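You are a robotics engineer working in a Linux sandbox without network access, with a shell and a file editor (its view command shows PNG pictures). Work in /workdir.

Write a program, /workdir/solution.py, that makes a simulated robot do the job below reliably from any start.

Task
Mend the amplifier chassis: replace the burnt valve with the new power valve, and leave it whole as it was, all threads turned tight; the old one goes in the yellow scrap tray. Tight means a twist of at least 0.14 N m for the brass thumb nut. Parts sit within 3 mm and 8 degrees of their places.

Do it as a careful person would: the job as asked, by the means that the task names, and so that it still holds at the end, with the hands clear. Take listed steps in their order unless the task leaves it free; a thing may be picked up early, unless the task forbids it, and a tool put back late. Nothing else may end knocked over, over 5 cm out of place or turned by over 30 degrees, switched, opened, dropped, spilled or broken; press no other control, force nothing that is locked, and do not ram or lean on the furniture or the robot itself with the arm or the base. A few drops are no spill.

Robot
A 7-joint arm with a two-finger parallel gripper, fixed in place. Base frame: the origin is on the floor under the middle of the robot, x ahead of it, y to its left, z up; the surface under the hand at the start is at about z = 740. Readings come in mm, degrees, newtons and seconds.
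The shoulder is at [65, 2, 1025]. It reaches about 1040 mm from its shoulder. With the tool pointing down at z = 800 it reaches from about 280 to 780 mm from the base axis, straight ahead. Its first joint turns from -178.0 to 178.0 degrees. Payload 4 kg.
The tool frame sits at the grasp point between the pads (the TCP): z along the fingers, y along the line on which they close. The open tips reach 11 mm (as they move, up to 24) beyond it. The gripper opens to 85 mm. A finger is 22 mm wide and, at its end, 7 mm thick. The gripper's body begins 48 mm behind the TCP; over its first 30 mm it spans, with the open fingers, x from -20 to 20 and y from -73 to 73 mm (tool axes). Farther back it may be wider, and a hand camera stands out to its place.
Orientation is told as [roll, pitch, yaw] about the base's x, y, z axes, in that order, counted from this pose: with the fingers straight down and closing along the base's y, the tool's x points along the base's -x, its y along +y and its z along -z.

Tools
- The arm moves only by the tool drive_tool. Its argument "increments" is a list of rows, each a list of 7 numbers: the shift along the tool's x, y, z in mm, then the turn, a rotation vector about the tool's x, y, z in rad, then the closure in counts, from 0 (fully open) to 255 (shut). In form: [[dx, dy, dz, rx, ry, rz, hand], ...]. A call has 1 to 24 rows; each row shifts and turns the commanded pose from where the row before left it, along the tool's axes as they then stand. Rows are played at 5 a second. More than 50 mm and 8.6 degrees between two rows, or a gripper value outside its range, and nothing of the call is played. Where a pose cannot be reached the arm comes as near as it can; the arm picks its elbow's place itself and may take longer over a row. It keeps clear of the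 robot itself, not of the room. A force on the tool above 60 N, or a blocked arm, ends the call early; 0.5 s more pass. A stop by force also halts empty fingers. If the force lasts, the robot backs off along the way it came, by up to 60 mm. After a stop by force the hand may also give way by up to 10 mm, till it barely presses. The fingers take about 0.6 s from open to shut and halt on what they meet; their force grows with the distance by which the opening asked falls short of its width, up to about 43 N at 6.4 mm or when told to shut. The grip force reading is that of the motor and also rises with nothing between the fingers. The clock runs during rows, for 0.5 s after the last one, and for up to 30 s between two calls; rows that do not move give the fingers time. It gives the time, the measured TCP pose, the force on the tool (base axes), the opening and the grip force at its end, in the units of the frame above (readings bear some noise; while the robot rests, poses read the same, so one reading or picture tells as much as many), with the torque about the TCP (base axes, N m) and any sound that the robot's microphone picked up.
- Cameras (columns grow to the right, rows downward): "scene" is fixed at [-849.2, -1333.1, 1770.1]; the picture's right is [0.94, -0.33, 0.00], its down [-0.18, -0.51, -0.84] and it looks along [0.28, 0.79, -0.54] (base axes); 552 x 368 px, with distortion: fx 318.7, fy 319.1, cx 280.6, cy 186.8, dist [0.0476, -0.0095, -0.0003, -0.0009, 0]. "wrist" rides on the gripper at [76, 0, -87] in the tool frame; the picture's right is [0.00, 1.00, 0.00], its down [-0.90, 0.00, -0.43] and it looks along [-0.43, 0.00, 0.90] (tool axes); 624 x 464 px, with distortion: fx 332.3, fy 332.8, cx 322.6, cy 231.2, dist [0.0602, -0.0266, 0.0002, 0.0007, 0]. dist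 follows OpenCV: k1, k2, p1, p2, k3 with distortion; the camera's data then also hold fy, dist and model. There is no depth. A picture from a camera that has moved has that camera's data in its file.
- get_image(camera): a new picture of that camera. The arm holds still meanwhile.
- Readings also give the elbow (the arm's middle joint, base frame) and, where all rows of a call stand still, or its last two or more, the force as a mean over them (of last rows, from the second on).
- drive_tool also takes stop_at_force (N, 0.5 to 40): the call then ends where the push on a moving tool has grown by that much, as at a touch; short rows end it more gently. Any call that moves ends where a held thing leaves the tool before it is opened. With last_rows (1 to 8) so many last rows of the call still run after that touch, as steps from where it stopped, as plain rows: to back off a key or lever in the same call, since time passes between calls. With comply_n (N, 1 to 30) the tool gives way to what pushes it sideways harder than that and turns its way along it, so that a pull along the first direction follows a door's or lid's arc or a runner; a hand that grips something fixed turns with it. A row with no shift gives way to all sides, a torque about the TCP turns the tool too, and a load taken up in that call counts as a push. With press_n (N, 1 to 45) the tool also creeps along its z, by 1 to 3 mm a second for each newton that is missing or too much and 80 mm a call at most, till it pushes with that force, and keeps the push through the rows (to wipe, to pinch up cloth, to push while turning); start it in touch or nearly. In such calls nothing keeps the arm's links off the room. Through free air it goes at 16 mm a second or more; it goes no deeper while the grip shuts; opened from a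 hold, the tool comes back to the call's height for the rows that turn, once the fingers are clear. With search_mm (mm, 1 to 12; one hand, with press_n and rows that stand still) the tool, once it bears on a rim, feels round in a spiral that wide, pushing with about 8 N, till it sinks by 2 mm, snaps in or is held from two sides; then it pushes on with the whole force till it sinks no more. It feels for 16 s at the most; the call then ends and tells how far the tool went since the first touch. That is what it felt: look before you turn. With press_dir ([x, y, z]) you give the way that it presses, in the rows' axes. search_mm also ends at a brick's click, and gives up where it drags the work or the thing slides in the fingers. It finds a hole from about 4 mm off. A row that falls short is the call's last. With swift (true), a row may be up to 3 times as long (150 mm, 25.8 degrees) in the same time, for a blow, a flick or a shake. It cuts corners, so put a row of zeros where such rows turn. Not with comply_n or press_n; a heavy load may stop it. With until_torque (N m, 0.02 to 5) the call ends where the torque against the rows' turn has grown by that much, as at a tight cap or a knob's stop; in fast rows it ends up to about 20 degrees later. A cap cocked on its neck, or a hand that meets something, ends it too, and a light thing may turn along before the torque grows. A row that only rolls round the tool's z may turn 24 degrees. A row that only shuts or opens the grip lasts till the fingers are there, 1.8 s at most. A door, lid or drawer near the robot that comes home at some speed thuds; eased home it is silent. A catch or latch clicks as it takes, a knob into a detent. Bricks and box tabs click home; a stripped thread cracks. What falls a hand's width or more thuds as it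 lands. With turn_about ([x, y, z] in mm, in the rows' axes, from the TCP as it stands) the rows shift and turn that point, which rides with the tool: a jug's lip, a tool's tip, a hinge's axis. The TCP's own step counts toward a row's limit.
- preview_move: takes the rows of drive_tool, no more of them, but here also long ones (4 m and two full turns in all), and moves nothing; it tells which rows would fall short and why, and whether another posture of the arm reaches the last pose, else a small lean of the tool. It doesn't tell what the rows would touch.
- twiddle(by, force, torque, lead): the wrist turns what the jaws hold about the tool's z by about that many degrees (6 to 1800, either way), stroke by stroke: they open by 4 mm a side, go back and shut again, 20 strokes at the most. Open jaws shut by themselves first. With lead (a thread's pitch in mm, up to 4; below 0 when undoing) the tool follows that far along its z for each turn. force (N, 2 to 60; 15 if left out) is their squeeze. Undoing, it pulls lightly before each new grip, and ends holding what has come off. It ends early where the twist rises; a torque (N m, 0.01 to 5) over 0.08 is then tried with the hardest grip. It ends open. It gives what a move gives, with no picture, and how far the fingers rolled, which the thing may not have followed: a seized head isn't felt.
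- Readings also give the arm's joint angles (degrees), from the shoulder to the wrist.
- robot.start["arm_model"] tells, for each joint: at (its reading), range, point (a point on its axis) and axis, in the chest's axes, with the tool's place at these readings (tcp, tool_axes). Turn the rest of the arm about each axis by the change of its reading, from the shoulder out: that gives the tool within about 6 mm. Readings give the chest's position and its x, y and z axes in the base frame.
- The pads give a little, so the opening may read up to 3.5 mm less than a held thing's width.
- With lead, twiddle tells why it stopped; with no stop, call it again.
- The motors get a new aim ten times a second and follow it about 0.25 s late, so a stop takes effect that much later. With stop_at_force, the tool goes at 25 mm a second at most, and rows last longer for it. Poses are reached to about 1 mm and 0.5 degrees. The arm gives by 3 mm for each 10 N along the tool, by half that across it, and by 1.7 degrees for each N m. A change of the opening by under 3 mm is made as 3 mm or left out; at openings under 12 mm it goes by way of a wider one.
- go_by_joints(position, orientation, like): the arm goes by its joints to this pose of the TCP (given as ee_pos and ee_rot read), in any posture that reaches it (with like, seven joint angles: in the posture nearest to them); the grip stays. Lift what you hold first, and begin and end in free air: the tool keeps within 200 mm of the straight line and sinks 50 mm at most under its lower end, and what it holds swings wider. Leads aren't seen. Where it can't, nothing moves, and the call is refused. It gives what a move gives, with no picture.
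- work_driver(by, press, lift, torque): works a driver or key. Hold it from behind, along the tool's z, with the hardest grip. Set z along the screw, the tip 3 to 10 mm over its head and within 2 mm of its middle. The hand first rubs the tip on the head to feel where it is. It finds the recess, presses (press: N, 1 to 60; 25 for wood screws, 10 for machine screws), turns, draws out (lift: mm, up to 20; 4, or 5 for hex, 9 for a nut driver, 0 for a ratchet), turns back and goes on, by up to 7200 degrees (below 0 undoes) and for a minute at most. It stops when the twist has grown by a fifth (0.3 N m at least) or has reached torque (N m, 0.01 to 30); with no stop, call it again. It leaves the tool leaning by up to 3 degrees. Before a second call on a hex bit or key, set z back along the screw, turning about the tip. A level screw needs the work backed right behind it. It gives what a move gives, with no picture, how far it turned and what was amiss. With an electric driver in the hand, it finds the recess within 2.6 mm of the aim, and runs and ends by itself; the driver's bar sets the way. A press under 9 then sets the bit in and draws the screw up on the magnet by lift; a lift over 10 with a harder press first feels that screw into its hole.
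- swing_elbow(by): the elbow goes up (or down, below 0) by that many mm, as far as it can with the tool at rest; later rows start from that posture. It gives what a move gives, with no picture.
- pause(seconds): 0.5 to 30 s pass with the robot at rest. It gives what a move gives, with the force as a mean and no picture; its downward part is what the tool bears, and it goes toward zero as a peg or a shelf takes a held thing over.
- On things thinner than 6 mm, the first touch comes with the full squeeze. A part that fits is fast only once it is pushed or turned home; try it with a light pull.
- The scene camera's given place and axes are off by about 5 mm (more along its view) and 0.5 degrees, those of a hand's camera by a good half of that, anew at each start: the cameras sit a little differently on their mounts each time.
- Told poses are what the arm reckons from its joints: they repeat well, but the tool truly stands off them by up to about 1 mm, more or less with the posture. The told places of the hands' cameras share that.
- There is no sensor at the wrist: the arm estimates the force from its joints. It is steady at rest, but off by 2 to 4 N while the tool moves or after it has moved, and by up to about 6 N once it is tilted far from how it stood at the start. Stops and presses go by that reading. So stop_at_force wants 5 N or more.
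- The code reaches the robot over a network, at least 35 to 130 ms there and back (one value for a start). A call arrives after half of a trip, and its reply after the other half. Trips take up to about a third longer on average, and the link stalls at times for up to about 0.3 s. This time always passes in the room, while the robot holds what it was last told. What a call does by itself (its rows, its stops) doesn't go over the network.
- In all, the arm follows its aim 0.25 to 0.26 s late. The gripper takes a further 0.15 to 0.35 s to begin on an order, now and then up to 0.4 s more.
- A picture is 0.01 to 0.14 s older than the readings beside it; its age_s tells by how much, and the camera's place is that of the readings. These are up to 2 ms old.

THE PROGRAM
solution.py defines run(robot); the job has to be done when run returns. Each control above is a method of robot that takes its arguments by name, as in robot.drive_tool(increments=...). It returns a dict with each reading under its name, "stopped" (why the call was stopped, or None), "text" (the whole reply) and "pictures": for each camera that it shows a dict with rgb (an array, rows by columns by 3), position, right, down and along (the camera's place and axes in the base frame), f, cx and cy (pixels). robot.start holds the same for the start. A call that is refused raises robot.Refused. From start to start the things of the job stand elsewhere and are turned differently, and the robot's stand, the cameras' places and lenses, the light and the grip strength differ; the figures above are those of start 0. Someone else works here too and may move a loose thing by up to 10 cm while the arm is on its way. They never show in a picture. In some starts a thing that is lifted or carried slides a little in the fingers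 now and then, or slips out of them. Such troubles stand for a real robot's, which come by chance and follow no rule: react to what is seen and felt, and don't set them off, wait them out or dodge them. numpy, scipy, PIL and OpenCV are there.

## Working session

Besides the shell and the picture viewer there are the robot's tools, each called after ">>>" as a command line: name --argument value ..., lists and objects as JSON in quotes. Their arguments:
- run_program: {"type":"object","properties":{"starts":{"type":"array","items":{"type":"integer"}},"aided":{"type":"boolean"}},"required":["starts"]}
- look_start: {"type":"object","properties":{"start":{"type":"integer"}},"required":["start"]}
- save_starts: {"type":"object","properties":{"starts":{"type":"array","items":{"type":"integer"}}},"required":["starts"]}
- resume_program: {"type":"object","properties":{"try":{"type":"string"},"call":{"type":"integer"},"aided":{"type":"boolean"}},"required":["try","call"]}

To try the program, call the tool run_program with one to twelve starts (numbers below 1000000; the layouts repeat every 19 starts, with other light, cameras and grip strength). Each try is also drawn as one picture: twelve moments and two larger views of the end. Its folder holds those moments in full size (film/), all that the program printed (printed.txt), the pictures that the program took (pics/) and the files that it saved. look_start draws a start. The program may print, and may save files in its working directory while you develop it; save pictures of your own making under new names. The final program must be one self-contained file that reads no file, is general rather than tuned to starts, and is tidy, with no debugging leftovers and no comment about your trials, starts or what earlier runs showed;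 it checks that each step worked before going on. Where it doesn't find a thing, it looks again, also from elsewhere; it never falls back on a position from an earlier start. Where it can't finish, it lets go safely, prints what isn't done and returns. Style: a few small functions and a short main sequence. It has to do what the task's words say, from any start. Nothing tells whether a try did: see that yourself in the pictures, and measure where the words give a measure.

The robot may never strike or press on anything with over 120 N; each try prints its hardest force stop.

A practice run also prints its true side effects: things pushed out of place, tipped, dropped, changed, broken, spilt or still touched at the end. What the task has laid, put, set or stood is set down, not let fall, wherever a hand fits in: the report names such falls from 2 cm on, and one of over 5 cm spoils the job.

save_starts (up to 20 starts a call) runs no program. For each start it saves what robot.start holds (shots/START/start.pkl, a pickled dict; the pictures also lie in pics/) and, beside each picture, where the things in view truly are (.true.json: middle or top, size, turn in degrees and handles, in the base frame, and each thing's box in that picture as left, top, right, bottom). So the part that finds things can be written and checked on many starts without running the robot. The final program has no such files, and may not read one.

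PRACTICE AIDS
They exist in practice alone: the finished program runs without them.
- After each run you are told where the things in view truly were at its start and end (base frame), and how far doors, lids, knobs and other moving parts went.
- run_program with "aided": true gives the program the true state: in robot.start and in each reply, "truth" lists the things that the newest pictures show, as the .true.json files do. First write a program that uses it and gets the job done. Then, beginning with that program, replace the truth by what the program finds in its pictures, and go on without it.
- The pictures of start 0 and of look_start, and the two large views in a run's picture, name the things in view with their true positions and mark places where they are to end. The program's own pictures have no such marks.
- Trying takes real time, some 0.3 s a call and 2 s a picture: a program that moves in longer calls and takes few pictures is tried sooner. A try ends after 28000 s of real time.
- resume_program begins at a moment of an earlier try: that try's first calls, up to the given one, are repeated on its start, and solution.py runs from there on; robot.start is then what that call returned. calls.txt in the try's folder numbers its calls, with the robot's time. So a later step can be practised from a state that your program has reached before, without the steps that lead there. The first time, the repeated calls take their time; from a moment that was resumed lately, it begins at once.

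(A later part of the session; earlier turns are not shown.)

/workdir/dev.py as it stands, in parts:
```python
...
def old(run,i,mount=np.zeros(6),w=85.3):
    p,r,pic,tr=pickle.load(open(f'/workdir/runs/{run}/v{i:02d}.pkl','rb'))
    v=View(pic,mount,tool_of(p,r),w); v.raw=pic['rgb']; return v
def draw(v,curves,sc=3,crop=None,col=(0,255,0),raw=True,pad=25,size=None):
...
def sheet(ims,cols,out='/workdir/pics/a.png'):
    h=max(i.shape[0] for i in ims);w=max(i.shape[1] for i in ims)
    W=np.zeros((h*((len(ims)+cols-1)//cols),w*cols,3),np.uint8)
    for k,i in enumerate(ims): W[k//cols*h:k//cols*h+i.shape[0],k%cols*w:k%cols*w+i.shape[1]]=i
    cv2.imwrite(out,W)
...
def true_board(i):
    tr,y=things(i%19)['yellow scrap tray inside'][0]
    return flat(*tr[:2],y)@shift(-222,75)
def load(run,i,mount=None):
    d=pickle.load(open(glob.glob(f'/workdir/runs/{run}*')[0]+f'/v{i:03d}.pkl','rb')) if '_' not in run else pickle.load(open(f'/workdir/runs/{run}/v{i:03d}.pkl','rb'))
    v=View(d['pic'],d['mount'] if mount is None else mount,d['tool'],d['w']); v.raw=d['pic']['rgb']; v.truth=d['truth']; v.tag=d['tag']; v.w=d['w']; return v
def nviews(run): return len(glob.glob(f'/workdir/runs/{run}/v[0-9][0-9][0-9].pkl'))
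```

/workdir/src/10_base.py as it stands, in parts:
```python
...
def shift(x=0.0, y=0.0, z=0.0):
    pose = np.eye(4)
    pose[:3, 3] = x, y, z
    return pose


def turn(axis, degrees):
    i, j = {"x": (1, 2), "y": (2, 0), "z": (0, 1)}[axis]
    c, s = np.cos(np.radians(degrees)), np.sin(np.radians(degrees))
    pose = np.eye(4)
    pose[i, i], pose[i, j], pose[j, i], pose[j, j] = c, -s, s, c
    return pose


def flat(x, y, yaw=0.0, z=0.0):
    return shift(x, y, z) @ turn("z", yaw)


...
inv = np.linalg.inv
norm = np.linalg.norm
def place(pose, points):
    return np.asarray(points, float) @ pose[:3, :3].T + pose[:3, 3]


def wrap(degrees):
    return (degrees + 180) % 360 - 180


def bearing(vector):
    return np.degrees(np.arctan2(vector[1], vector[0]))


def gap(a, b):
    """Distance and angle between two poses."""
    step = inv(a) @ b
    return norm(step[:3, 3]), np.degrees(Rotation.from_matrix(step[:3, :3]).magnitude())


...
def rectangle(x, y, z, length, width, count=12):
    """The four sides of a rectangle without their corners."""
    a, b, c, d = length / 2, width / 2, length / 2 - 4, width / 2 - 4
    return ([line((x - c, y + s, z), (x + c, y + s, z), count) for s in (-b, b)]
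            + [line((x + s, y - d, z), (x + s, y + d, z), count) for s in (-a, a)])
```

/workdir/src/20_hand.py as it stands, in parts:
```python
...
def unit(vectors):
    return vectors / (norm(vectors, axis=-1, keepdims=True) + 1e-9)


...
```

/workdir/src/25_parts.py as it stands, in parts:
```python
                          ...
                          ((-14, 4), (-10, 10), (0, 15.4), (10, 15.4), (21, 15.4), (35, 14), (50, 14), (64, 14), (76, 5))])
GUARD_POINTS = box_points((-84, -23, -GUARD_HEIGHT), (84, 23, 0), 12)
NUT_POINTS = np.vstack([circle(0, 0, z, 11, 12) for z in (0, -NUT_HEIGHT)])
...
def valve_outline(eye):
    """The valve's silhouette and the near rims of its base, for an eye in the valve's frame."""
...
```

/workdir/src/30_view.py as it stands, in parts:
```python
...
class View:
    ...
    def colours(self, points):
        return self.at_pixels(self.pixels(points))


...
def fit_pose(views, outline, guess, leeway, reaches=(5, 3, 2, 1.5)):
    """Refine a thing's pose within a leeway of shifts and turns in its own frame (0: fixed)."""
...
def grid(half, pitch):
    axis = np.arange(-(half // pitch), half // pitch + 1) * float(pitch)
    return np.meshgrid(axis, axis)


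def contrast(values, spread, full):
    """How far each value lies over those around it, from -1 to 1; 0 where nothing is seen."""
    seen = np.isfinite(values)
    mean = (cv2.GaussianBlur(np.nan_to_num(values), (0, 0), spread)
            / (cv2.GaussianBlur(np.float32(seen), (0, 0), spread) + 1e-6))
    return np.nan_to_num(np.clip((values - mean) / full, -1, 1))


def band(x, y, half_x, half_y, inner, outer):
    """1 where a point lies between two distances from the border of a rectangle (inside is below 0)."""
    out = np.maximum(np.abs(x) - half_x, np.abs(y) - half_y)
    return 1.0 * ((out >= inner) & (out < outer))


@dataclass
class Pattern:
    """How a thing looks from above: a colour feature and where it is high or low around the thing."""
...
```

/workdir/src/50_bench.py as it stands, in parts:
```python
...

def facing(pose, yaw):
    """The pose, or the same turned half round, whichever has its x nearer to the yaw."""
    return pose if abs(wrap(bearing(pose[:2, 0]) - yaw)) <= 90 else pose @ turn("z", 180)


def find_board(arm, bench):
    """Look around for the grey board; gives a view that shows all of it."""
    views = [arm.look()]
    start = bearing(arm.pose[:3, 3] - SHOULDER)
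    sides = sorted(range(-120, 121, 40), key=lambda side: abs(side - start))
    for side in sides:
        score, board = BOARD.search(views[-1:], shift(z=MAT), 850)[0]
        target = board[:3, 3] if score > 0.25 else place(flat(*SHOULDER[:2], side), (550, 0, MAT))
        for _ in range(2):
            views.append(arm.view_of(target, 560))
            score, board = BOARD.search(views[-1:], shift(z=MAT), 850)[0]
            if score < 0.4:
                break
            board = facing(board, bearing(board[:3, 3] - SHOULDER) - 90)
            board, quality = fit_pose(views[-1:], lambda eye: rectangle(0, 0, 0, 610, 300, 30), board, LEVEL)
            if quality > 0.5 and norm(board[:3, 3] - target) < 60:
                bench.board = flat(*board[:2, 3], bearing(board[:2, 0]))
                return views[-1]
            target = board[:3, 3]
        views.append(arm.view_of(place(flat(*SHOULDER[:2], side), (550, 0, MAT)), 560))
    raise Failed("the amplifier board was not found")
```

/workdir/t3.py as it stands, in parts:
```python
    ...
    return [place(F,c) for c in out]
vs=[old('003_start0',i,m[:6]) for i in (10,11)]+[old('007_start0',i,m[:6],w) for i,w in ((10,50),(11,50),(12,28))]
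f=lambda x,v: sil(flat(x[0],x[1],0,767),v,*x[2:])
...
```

View /workdir/pics/a.png

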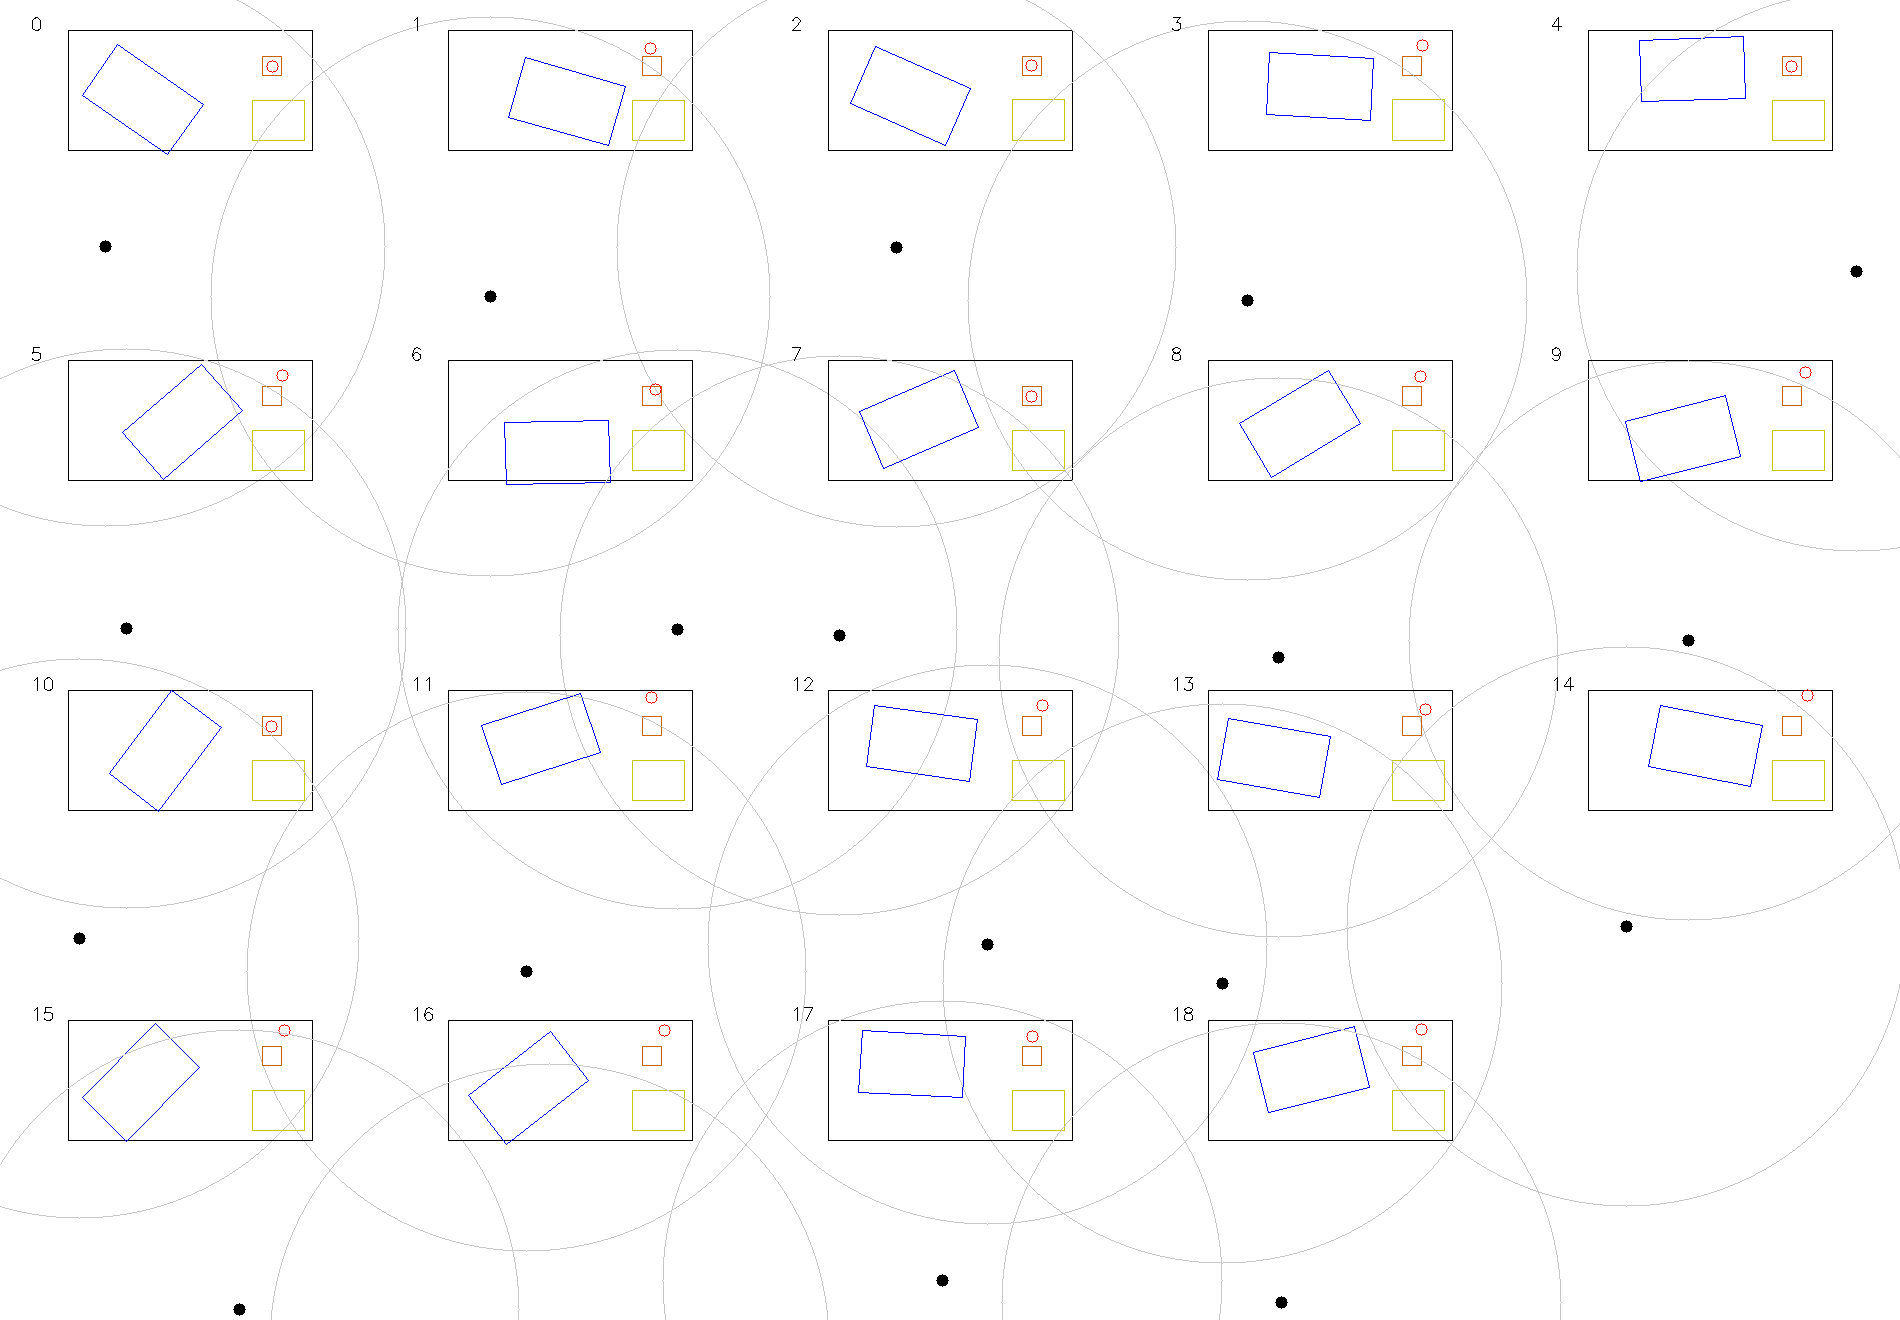

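```bash
cd /workdir && cat > t6.py <<'EOF'
from dev import *
ims=[]
for s in (1,3,6,8,13,16,17):
    r=f'009_start{s}'; n=nviews(r)
    for i in (n-2,n-1):
        v=load(r,i)
        t=[t for t in v.truth if 'power' in t['name'] and t['centre'][2]<800][0]
        x,y=grid(75,.6)
        P=flat(*t['centre'][:2],t['yaw']+90,767)
        c=v.colours(place(P,np.dstack([x,-y,0*x])))
        L=np.log(c+8); R,G,B=L.transpose(2,0,1)
        f1=contrast(-G,30,.5); f2=(R-G)
        g=lambda f:np.repeat(np.uint8(np.clip(np.nan_to_num(f)*127+128,0,255))[...,None],3,2)
        ims+= [np.uint8(np.clip(np.nan_to_num(c)[...,::-1]*1.3,0,255)),g(f1),g(f2*3)]
sheet(ims,6)
EOF
python3 t6.py
```

```text
(no output)
```

View /workdir/pics/a.png

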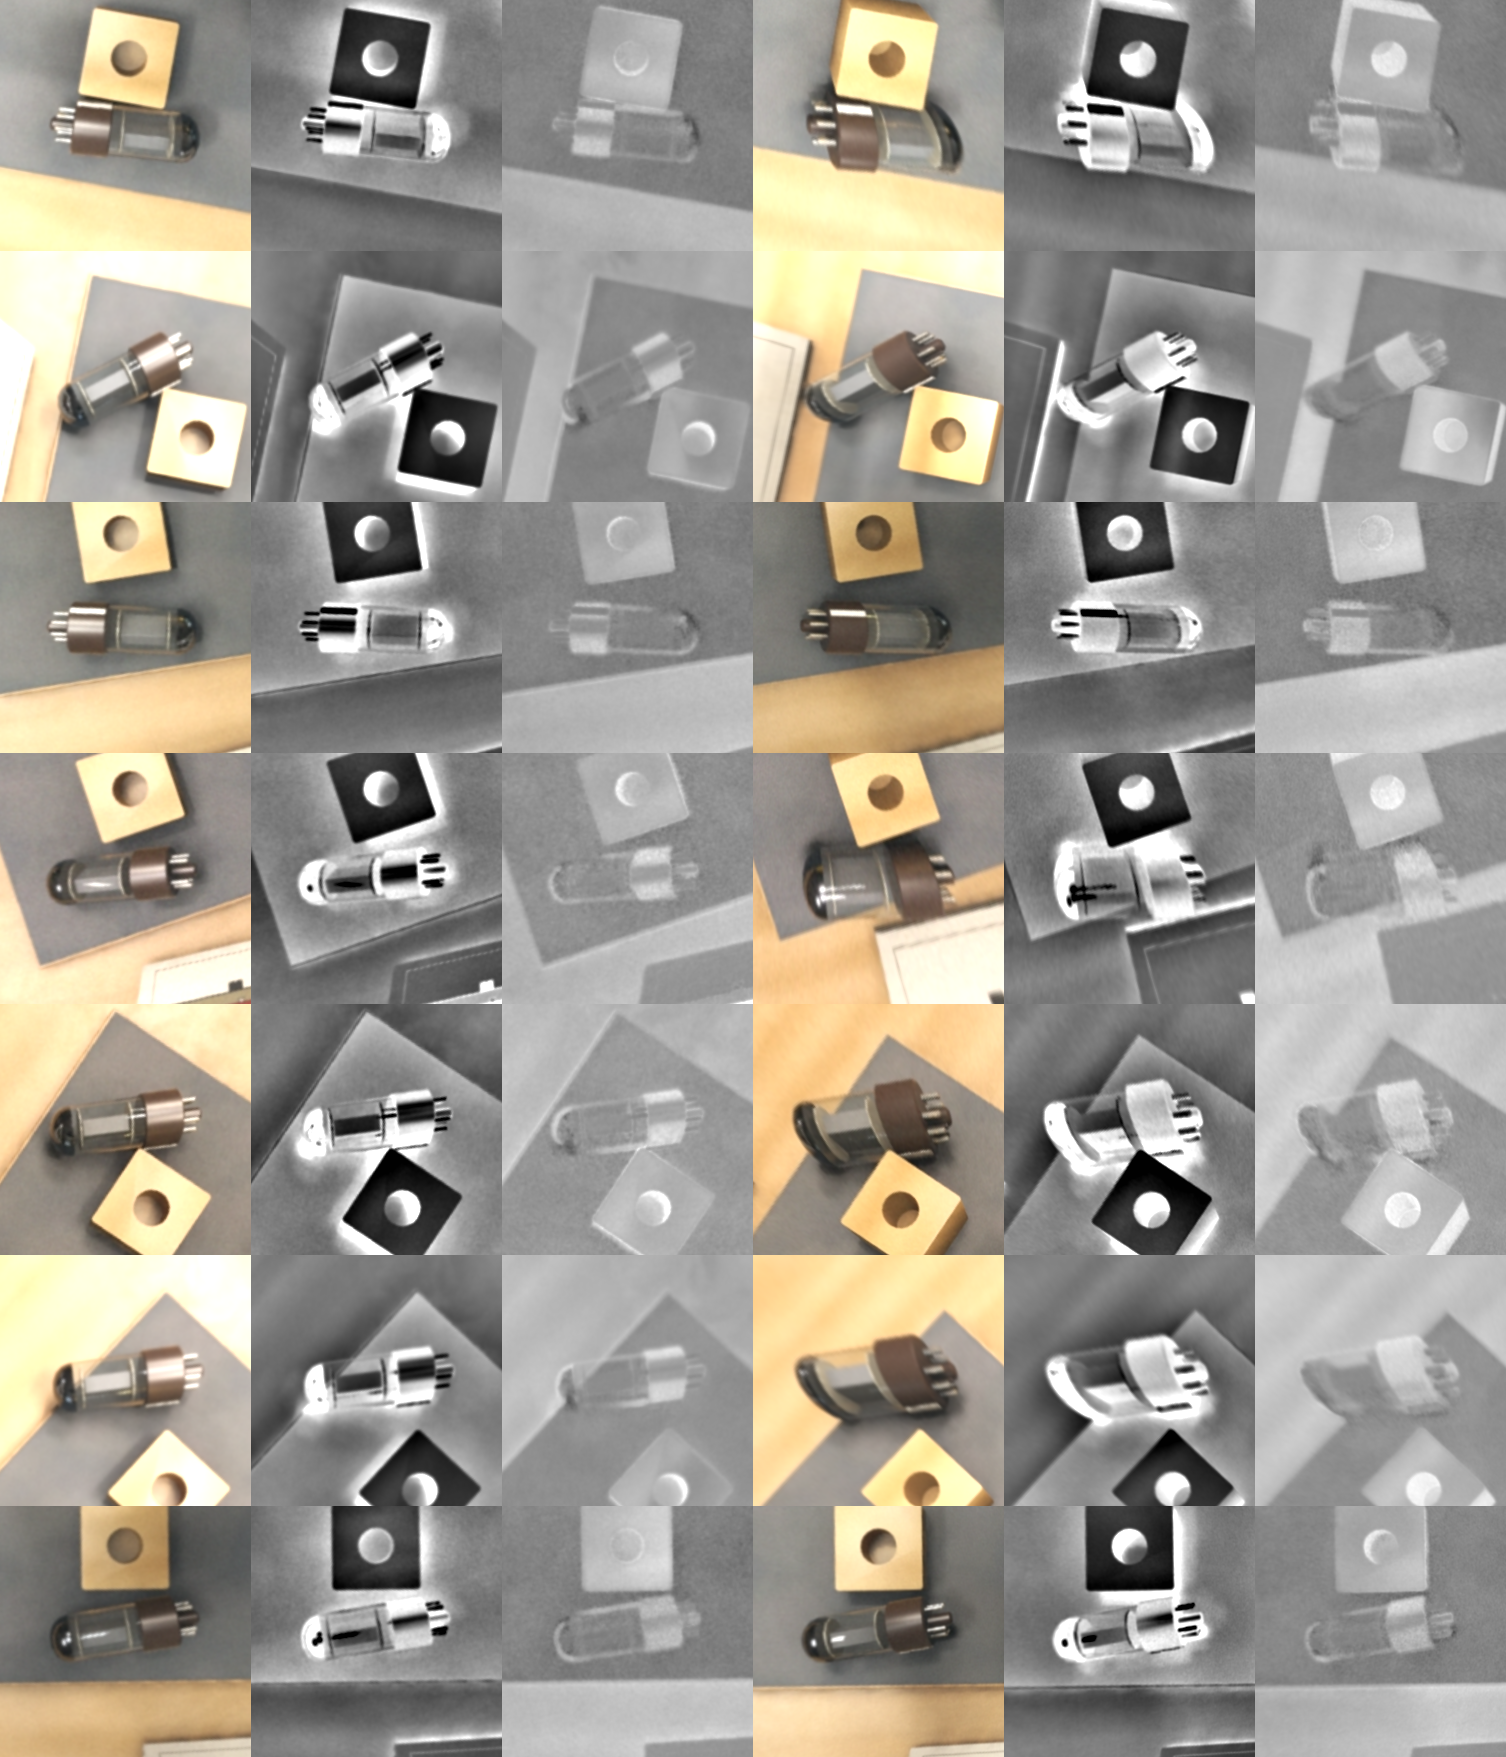

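```bash
cd /workdir && ls runs/007_start0 && cat > t7.py <<'EOF'
from dev import *
m=np.load('m0.npy')[:6]; print(m)
def stripe(view,valve):
    angles=np.arange(-180,180,1.0)
    out=np.c_[np.sin(np.radians(angles)),-np.cos(np.radians(angles)),0*angles]
    pts=np.array([out*15.4+(0,0,z) for z in range(4,18)])
    c=view.colours(place(valve,pts))
    eye=place(inv(valve),view.camera[:3,3])
    facing=out[:,:2]@unit(eye[:2])
    return angles,np.median(c,axis=0),facing,c
ims=[]
import matplotlib; matplotlib.use('Agg'); import matplotlib.pyplot as plt
fig,ax=plt.subplots(2,4,figsize=(16,6))
for k,(i,w,z,c) in enumerate(((12,85,0,None),(13,50,767,(510,-415)),(14,50,767,(510,-415)),(15,28,767,(510,-415)),(16,28,797,(510,-415)),(17,28,967,(510,-415)),(2,28,810,(391.7,-103.3)),(3,28,984,(391.7,-103.3)))):
    v=old('007_start0',i,m,w)
    if c is None: c=(423.8,-56.9); z=810
    g=flat(*c,-100,z)
    p,q=fit_pose([v],valve_outline,g,(3,3,3,2,2,0),(8,5,3,2,1.5))
    print(i,q,p[:3,3],p[:3,2],(inv(v.tool)@p)[:3,3])
    ims.append(draw(v,[place(p,c) for c in valve_outline(place(inv(p),v.camera[:3,3]))],size=450))
    a,c,f,_=stripe(v,p); ax.flat[k].plot(a[f>.1],c[f>.1])
sheet(ims,4); plt.savefig('pics/b.png')
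EOF
python3 t7.py
```

```text
calls.txt
film
film.png
pics
printed.txt
solution.py
v00.pkl
v01.pkl
v02.pkl
v03.pkl
v04.pkl
v05.pkl
v06.pkl
v07.pkl
v08.pkl
v09.pkl
v10.pkl
v11.pkl
v12.pkl
v13.pkl
v14.pkl
[ 2.35 -4.21 -2.18 -0.16  0.14  0.22]Traceback (most recent call last):
  File "/workdir/t7.py", line 12, in <module>
    import matplotlib; matplotlib.use('Agg'); import matplotlib.pyplot as plt
    ^^^^^^^^^^^^^^^^^
ModuleNotFoundError: No module named 'matplotlib'
```

```bash
cd /workdir && cat >> dev.py <<'EOF'
def plot(x,ys,w=450,h=200,ymax=255,xr=None):
    im=np.full((h,w,3),255,np.uint8); xr=xr or (x.min(),x.max())
    ys=np.asarray(ys).reshape(len(x),-1)
    for k in range(ys.shape[1]):
        ok=np.isfinite(ys[:,k]); cv2.polylines(im,[np.int32(np.c_[(x[ok]-xr[0])/(xr[1]-xr[0])*w,h-ys[ok,k]/ymax*h])],False,[(0,0,255),(0,160,0),(255,0,0),(0,0,0)][k%4])
    return im
EOF
cat > t7.py <<'EOF'
from dev import *
m=np.load('m0.npy')[:6]
def stripe(view,valve):
    angles=np.arange(-180,180,1.0)
    out=np.c_[np.sin(np.radians(angles)),-np.cos(np.radians(angles)),0*angles]
    pts=np.array([out*15.4+(0,0,z) for z in range(4,18)])
    c=view.colours(place(valve,pts))
    eye=place(inv(valve),view.camera[:3,3])
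    facing=out[:,:2]@unit(eye[:2])
    return angles,np.median(c,axis=0),facing,c
ims=[];pl=[]
for k,(i,w,z,c) in enumerate(((8,85,0,None),(10,50,767,(510,-415)),(11,50,767,(510,-415)),(12,28,767,(510,-415)),(13,28,797,(510,-415)),(14,28,967,(510,-415)),(2,28,810,(391.7,-103.3)),(3,28,984,(391.7,-103.3)))):
    v=old('007_start0',i,m,w)
    if c is None: c=(423.8,-56.9); z=810
    g=flat(*c,-100,z)
    p,q=fit_pose([v],valve_outline,g,(3,3,3,2,2,0),(8,5,3,2,1.5))
    print(i,q,p[:3,3],p[:3,2],(inv(v.tool)@p)[:3,3])
    ims.append(draw(v,[place(p,c) for c in valve_outline(place(inv(p),v.camera[:3,3]))],size=450))
    a,c,f,_=stripe(v,p); c[f<.1]=np.nan; pl.append(plot(a,c,xr=(-120,120)))
sheet(ims[:4]+pl[:4]+ims[4:]+pl[4:],4)
EOF
python3 t7.py
```

```text
8 0.9166666666666666 [424.42 -57.66 808.1 ] [ 0.01 -0.    1.  ] [ 8.76 57.44 93.22]
10 0.8833333333333333 [ 511.42 -415.53  766.29] [-0.  0.  1.] [ 12.54  -0.09 106.37]
11 0.8833333333333333 [ 511.25 -415.68  766.83] [-0.  0.  1.] [10.95 -0.32 55.03]
12 0.8863636363636364 [ 511.14 -415.54  767.34] [-0.02  0.    1.  ] [10.89 -0.21 54.3 ]
13 0.9069767441860465 [ 511.22 -415.7   797.5 ] [-0.02 -0.    1.  ] [10.71 -0.55 54.19]
14 0.8409090909090909 [ 512.95 -415.35  964.92] [ 0.04 -0.03  1.  ] [10.33 -0.23 56.95]
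2 0.8 [ 390.36 -100.4   809.93] [ 0.1  -0.14  0.98] [24.02  0.26 53.86]
3 0.8181818181818182 [ 391.11 -102.24  982.79] [ 0.05 -0.09  0.99] [21.33  0.71 55.38]
```

View /workdir/pics/a.png

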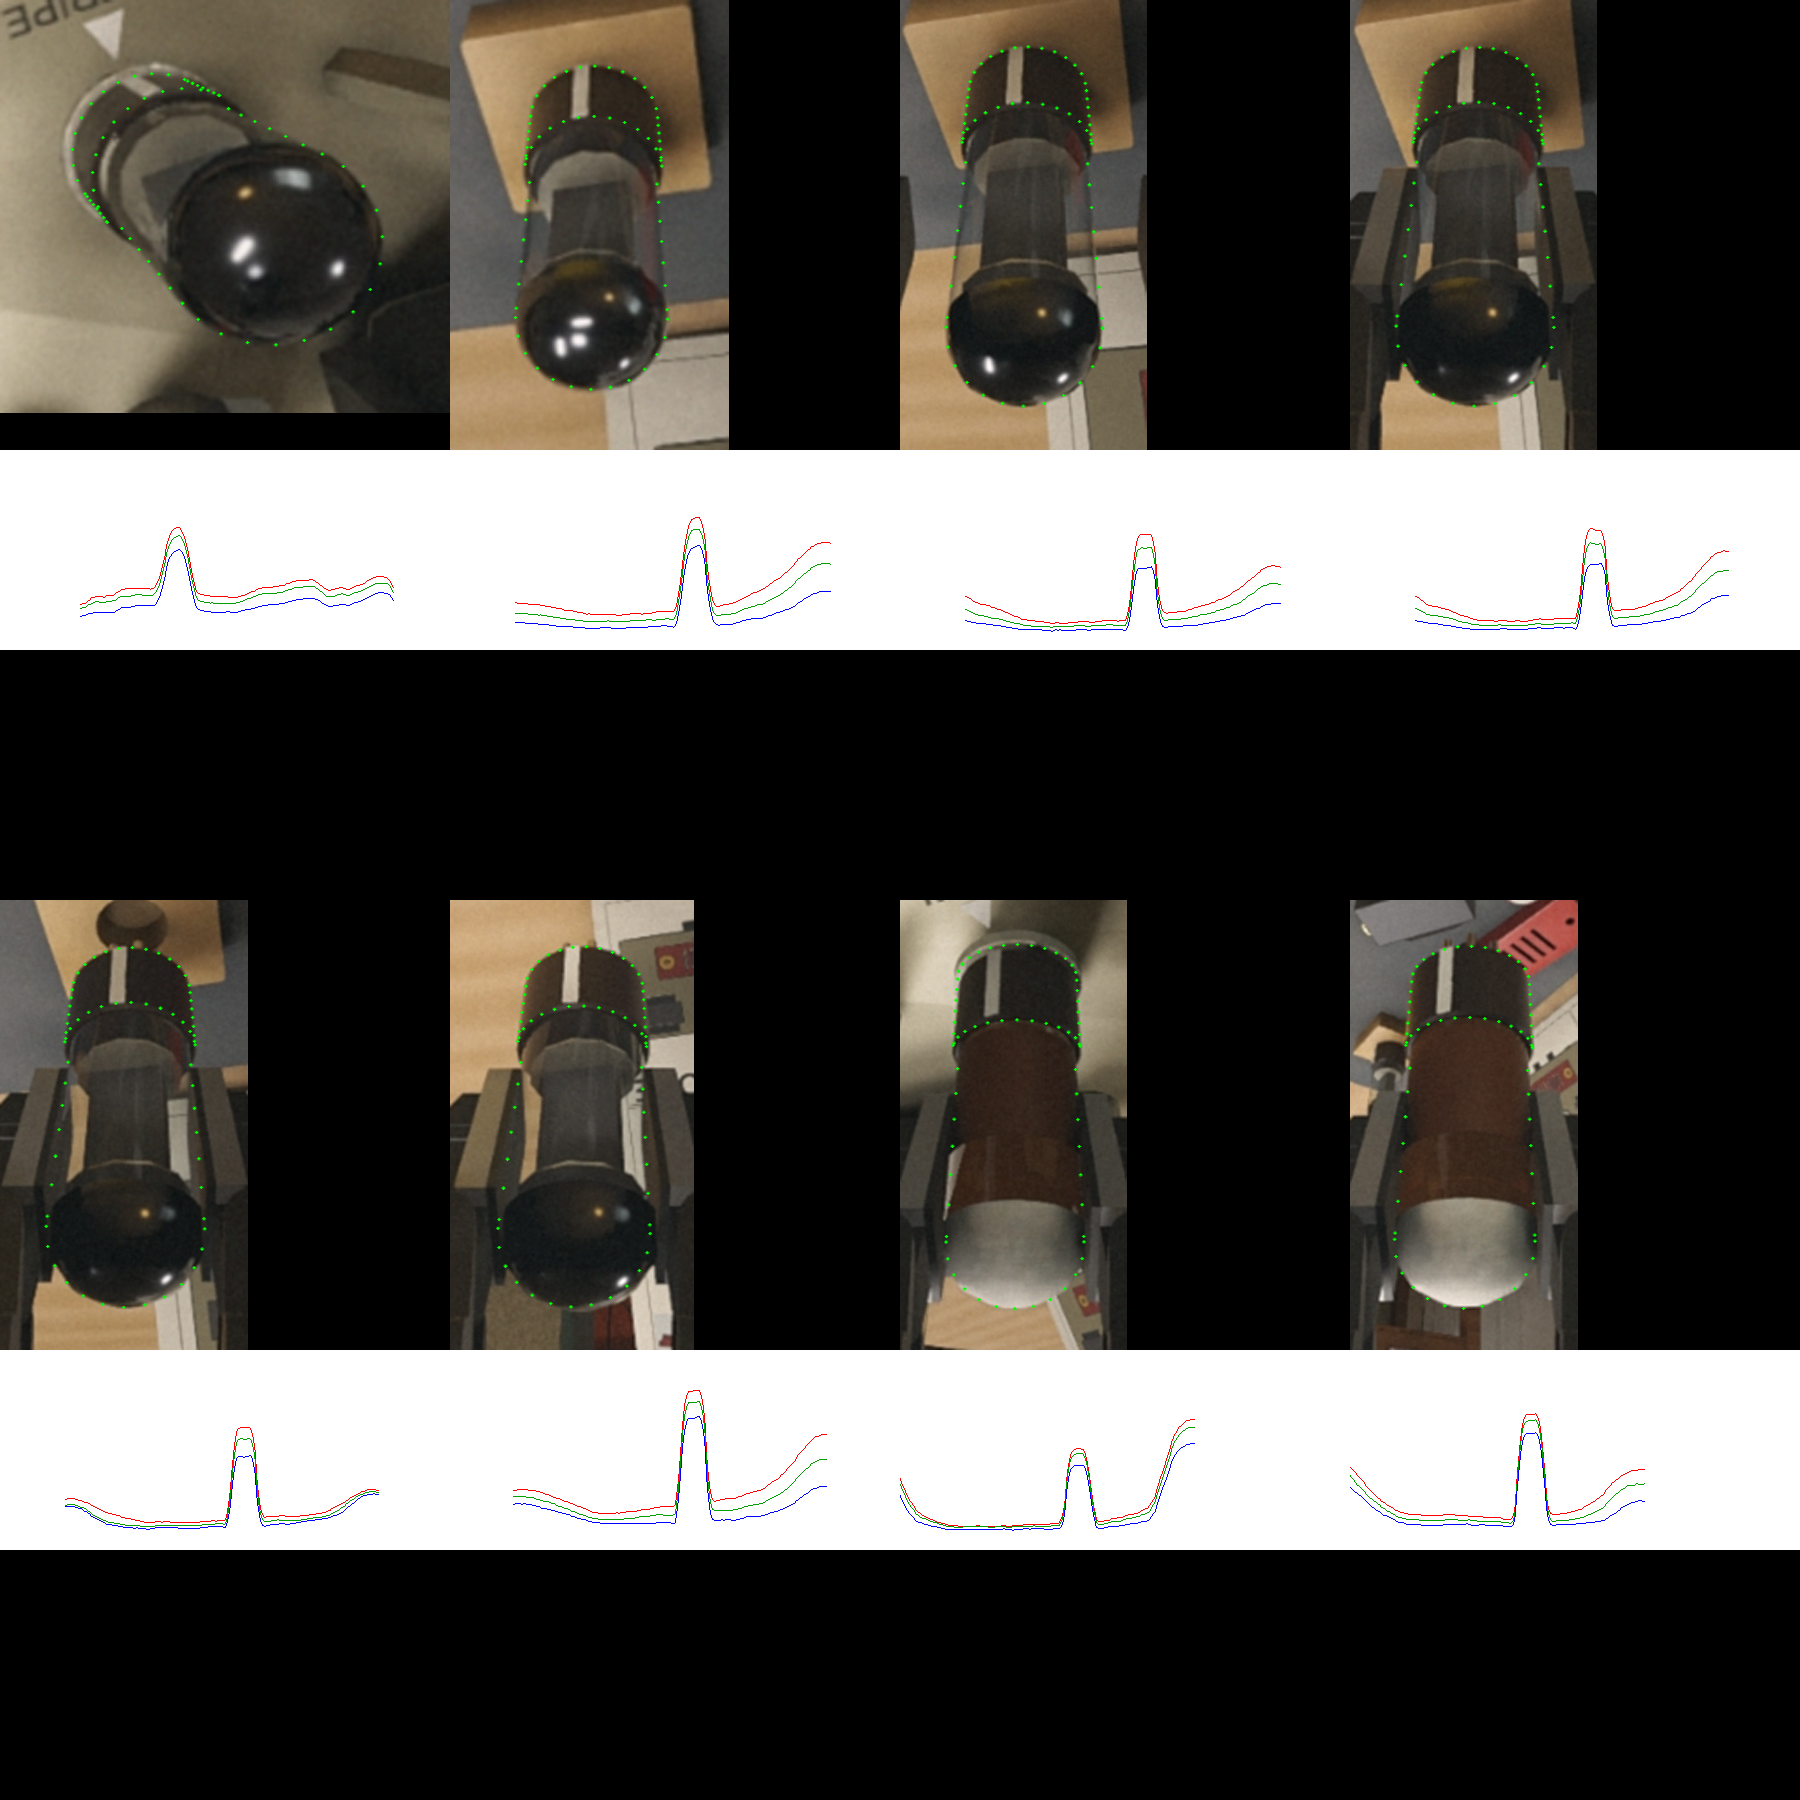

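```bash
cd /workdir && python3 - <<'EOF'
s=open('src/30_view.py').read()
a=s.index('@dataclass\nclass Pattern')
s=s[:a]+'''def ring(x, y, inner, outer):
    return 1.0 * ((np.hypot(x, y) >= inner) & (np.hypot(x, y) < outer))


@dataclass
class Kind:
    """How a thing looks from above: its outline, and colour features with where they are high or low around it."""
    name: str
    outline: object
    cues: list
    size: float
    pitch: float
    yaws: range
    distance: float
    least: float

    def search(self, view, plane, half, count=1):
        """The best matches on a level plane, within half of its origin, as (score, pose)."""
        x, y = grid(half + self.size, self.pitch)
        colours = np.log(view.colours(place(plane, np.dstack([x, y, 0 * x]))) + 8).transpose(2, 0, 1)
        features = [np.float32(feature(*colours)) for feature, _ in self.cues]
        u, v = grid(self.size, self.pitch)
        best, best_yaw = np.full(x.shape, -1.0), np.zeros(x.shape)
        for yaw in self.yaws:
            c, s = np.cos(np.radians(yaw)), np.sin(np.radians(yaw))
            score = np.min([correlate(feature, weights(c * u + s * v, c * v - s * u))
                            for feature, (_, weights) in zip(features, self.cues)], axis=0)
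            best_yaw[score > best] = yaw
            best = np.maximum(best, score)
        best[np.maximum(np.abs(x), np.abs(y)) > half] = -1
        found = []
        for _ in range(count):
            at = np.unravel_index(np.argmax(best), best.shape)
            found.append((best[at], plane @ flat(x[at], y[at], best_yaw[at])))
            best[np.hypot(x - x[at], y - y[at]) < max(self.size / 5, 15)] = -1
        return found

    def sight(self, view, guess, half, plausible=lambda pose: True):
        """The thing's pose within half of the guess and level with it, or None."""
        best, most = None, 0
        for score, pose in self.search(view, guess, half, 4):
            if self.yaws.stop == 180:
                pose = facing(pose, yaw_of(guess))
            if score > self.least and plausible(pose):
                pose, quality = fit_pose([view], self.outline, pose, (10, 10, 0, 0, 0, 5 * (len(self.yaws) > 1)))
                if quality > 0.5 and score + quality > most:
                    best, most = pose, score + quality
        return best


def correlate(feature, weights):
    weights = np.where(weights > 0, weights / weights.clip(0).sum(), weights / (-weights).clip(0).sum()) / 2
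    return cv2.filter2D(feature, -1, np.float32(weights), borderType=cv2.BORDER_CONSTANT)


def warm(r, g, b):
    return contrast(np.minimum(r - b, 0.5) + 0.3 * g.clip(4.2), 6, 0.1)


def yellow(r, g, b):
    return contrast(2 * g - b - 0.5 * r, 10, 0.25)


def red(r, g, b):
    return contrast(r - g, 12, 0.15)


def dark(r, g, b):
    return contrast(-g, 8, 0.4)


BOARD = Kind("board", lambda eye: rectangle(0, 0, 0, 610, 300, 30),
             [(warm, lambda x, y: band(x, y, 305, 150, 0, 30) - band(x, y, 305, 150, -30, 0))],
             385, 6, range(0, 180, 2), 560, 0.4)
CHASSIS = Kind("chassis", chassis_outline,
               [(warm, lambda x, y: band(x, y - 30, 130, 70, -12, 0) - band(x, y - 30, 130, 70, 3, 15))],
               190, 3, range(-80, 81, 2), 330, 0.3)
BLOCK = Kind("block", block_outline, [(warm, lambda x, y: band(x, y, 26, 26, -8, 0) - band(x, y, 26, 26, 2, 8))],
             50, 2, range(-10, 11, 2), 220, 0.3)
TRAY = Kind("tray", lambda eye: rectangle(0, 0, 0, 130, 100),
            [(yellow, lambda x, y: band(x, y, 65, 50, -12, 0) - band(x, y, 65, 50, 3, 18))],
            110, 3, range(0, 180, 3), 300, 0.4)
GUARD = Kind("guard", guard_outline, [(red, lambda x, y: band(x, y, 84, 23, -9, 0) - band(x, y, 84, 23, 2, 12))],
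             104, 2, range(0, 180, 2), 250, 0.35)
NUT = Kind("nut", nut_outline, [(yellow, lambda x, y: ring(x, y, 4, 10.5) - ring(x, y, 12.5, 18))],
           20, 1, range(1), 180, 0.3)
SPARE = Kind("new valve", lambda eye: [place(LYING, curve) for curve in valve_outline(place(inv(LYING), eye))],
             [(lambda r, g, b: contrast(r - g, 8, 0.08),
               lambda x, y: band(x + 21, y, 9, 13, -9, 0) - band(x - 6, y, 12, 13, -12, 0)),
              (dark, lambda x, y: ring(x - 35, y, 0, 10) * (x > 32) - ring(x - 31, y, 17, 25) * (x > 31)),
              (dark, lambda x, y: band(x + 21, y, 9, 14, -9, 0) - band(x + 21, np.abs(y) - 22, 9, 4, -9, 0))],
             60, 1.5, range(0, 360, 4), 220, 0.1)
'''
open('src/30_view.py','w').write(s)
s=open('src/10_base.py').read()
s=s.replace('''def gap(a, b):''','''def yaw_of(pose):
    return bearing(pose[:2, 0])


def facing(pose, yaw):
    """The pose, or the same turned half round, whichever has its x nearer to the yaw."""
    return pose if abs(wrap(yaw_of(pose) - yaw)) <= 90 else pose @ turn("z", 180)


def gap(a, b):''')
open('src/10_base.py','w').write(s)
s=open('src/25_parts.py').read()
s=s.replace('''GUARD_POINTS =''','''LYING = turn("y", 90) @ shift(z=-31)
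GUARD_POINTS =''')
open('src/25_parts.py','w').write(s)
s=open('src/50_bench.py').read()
a=s.index('def facing'); b=s.index('def find_board')
open('src/50_bench.py','w').write(s[:a]+s[b:])
EOF
cat > t8.py <<'EOF'
from dev import *
import time
def ol(kind,v,p): return [place(p,c) for c in kind.outline(place(inv(p),v.camera[:3,3]))]
ims=[]
for s in (1,3,6,8,13,16,17):
    r=f'009_start{s}'; n=nviews(r)
    for i in (n-2,n-1):
        v=load(r,i)
        t=[t for t in v.truth if 'power' in t['name'] and t['centre'][2]<800][0]
        t0=time.time()
        c=SPARE.search(v,flat(*t['centre'][:2],0,765.5),150,3)
        out=[]
        for sc,p in c:
            p2,q=fit_pose([v],SPARE.outline,p,(10,10,0,0,0,5)); out.append('%.2f q%.2f d%.0f'%(sc,q,norm(p2[:2,3]-t['centre'][:2])))
        p=SPARE.sight(v,flat(*t['centre'][:2],0,765.5),150)
        print(s,i,out,round(time.time()-t0,1),None if p is None else (p[:2,3]-t['centre'][:2],round(wrap(yaw_of(p)-t['yaw']))))
        if p is not None: ims.append(draw(v,ol(SPARE,v,p),size=350))
sheet(ims,5)
EOF
python3 t8.py
```

```text
1 3 ['0.33 q0.80 d3', '0.21 q0.23 d163', '0.20 q0.23 d52'] 2.6 (array([-0.97,  2.68]), 81)
1 4 ['0.46 q0.42 d14', '0.37 q0.25 d16', '0.30 q0.38 d3'] 2.9 None
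3 9 ['0.34 q0.45 d12', '0.31 q0.23 d153', '0.30 q0.37 d120'] 3.0 None
3 10 ['0.47 q0.45 d7', '0.41 q0.22 d34', '0.33 q0.35 d21'] 3.6 None
6 3 ['0.32 q0.10 d143', '0.26 q0.53 d43', '0.24 q0.50 d14'] 3.7 (array([ 37.65, -21.57]), -76)
6 4 ['0.31 q0.48 d7', '0.26 q0.37 d24', '0.23 q0.33 d46'] 3.8 None
8 3 ['0.28 q0.28 d117', '0.27 q0.27 d124', '0.25 q0.23 d117'] 2.6 None
8 4 ['0.36 q0.37 d8', '0.31 q0.45 d15', '0.28 q0.20 d35'] 2.7 None
13 7 ['0.28 q0.45 d2', '0.26 q0.27 d141', '0.26 q0.12 d112'] 2.5 None
13 8 ['0.41 q0.35 d7', '0.39 q0.38 d31', '0.31 q0.40 d12'] 2.6 None
16 3 ['0.30 q0.50 d34', '0.28 q0.37 d6', '0.26 q0.20 d135'] 2.6 None
16 4 ['0.37 q0.17 d45', '0.30 q0.38 d10', '0.26 q0.27 d8'] 2.6 None
17 3 ['0.30 q0.77 d2', '0.23 q0.23 d119', '0.23 q0.22 d118'] 2.6 (array([-0.32, -2.07]), -79)
17 4 ['0.35 q0.25 d166', '0.32 q0.37 d8', '0.31 q0.30 d120'] 3.1 None
```

View /workdir/pics/a.png

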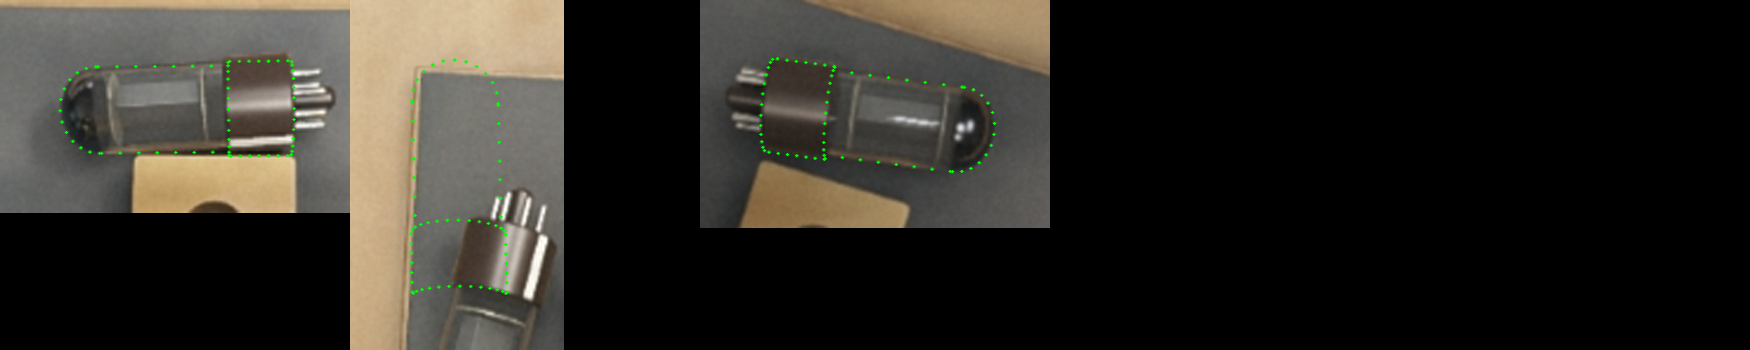

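```bash
cd /workdir && cat > t9.py <<'EOF'
from dev import *
ims=[]
for s in (1,3,6,8,13,16,17):
    r=f'009_start{s}'; n=nviews(r)
    for i in (n-2,n-1):
        v=load(r,i)
        t=[t for t in v.truth if 'power' in t['name'] and t['centre'][2]<800][0]
        x,y=grid(90,1)
        P=flat(*t['centre'][:2],t['yaw']+90,767)
        c=v.colours(place(P,np.dstack([x,-y,0*x])))
        L=np.log(c+8); R,G,B=L.transpose(2,0,1)
        Lm=np.log(v.rgb+8).reshape(-1,3); ok=np.isfinite(Lm[:,0]); Lm=Lm[ok]
        xb,yb=np.meshgrid(np.arange(-300,300,5.),np.arange(-145,145,5.))
        m=np.log(v.colours(place(true_board(s),np.dstack([xb,yb,750+0*xb])))+8).reshape(-1,3); m=m[np.isfinite(m[:,0])]
        m=m[m[:,0]-m[:,2]<np.percentile(m[:,0]-m[:,2],50)]; mat=np.median(m,0)
        print(s,np.exp(mat)-8)
        R,G,B=(L-mat).transpose(2,0,1)
        g=lambda f:np.repeat(np.uint8(np.clip(np.nan_to_num(f)*127+128,0,255))[...,None],3,2)
        brown=np.clip(np.minimum((R-G)/.12,1)-np.clip((G-B-.08)/.08,0,2)*np.clip(G/.2,0,1),0,1)
        ims+= [np.uint8(np.clip(np.nan_to_num(c)[...,::-1]*1.3,0,255)),g(-G/.7),g((R-2*G+B)*8),g((R-G)*5),g(brown)]
sheet(ims,10)
EOF
python3 t9.py
```

```text
1 [109.33 109.3  106.78]
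1 [120.46 120.2  117.13]
3 [133.7  131.98 128.65]
3 [116.05 115.45 112.99]
6 [108.4  106.31 100.55]
6 [194.25 171.29 110.2 ]
8 [111.15 106.76 104.04]
8 [107.35 103.79 101.6 ]
13 [111.87 105.38  97.21]
13 [110.4  104.22  96.45]
16 [140.09 134.63 129.03]
16 [122.81 118.32 113.44]
17 [78.29 78.09 75.8 ]
17 [102.85 101.16  97.19]
```

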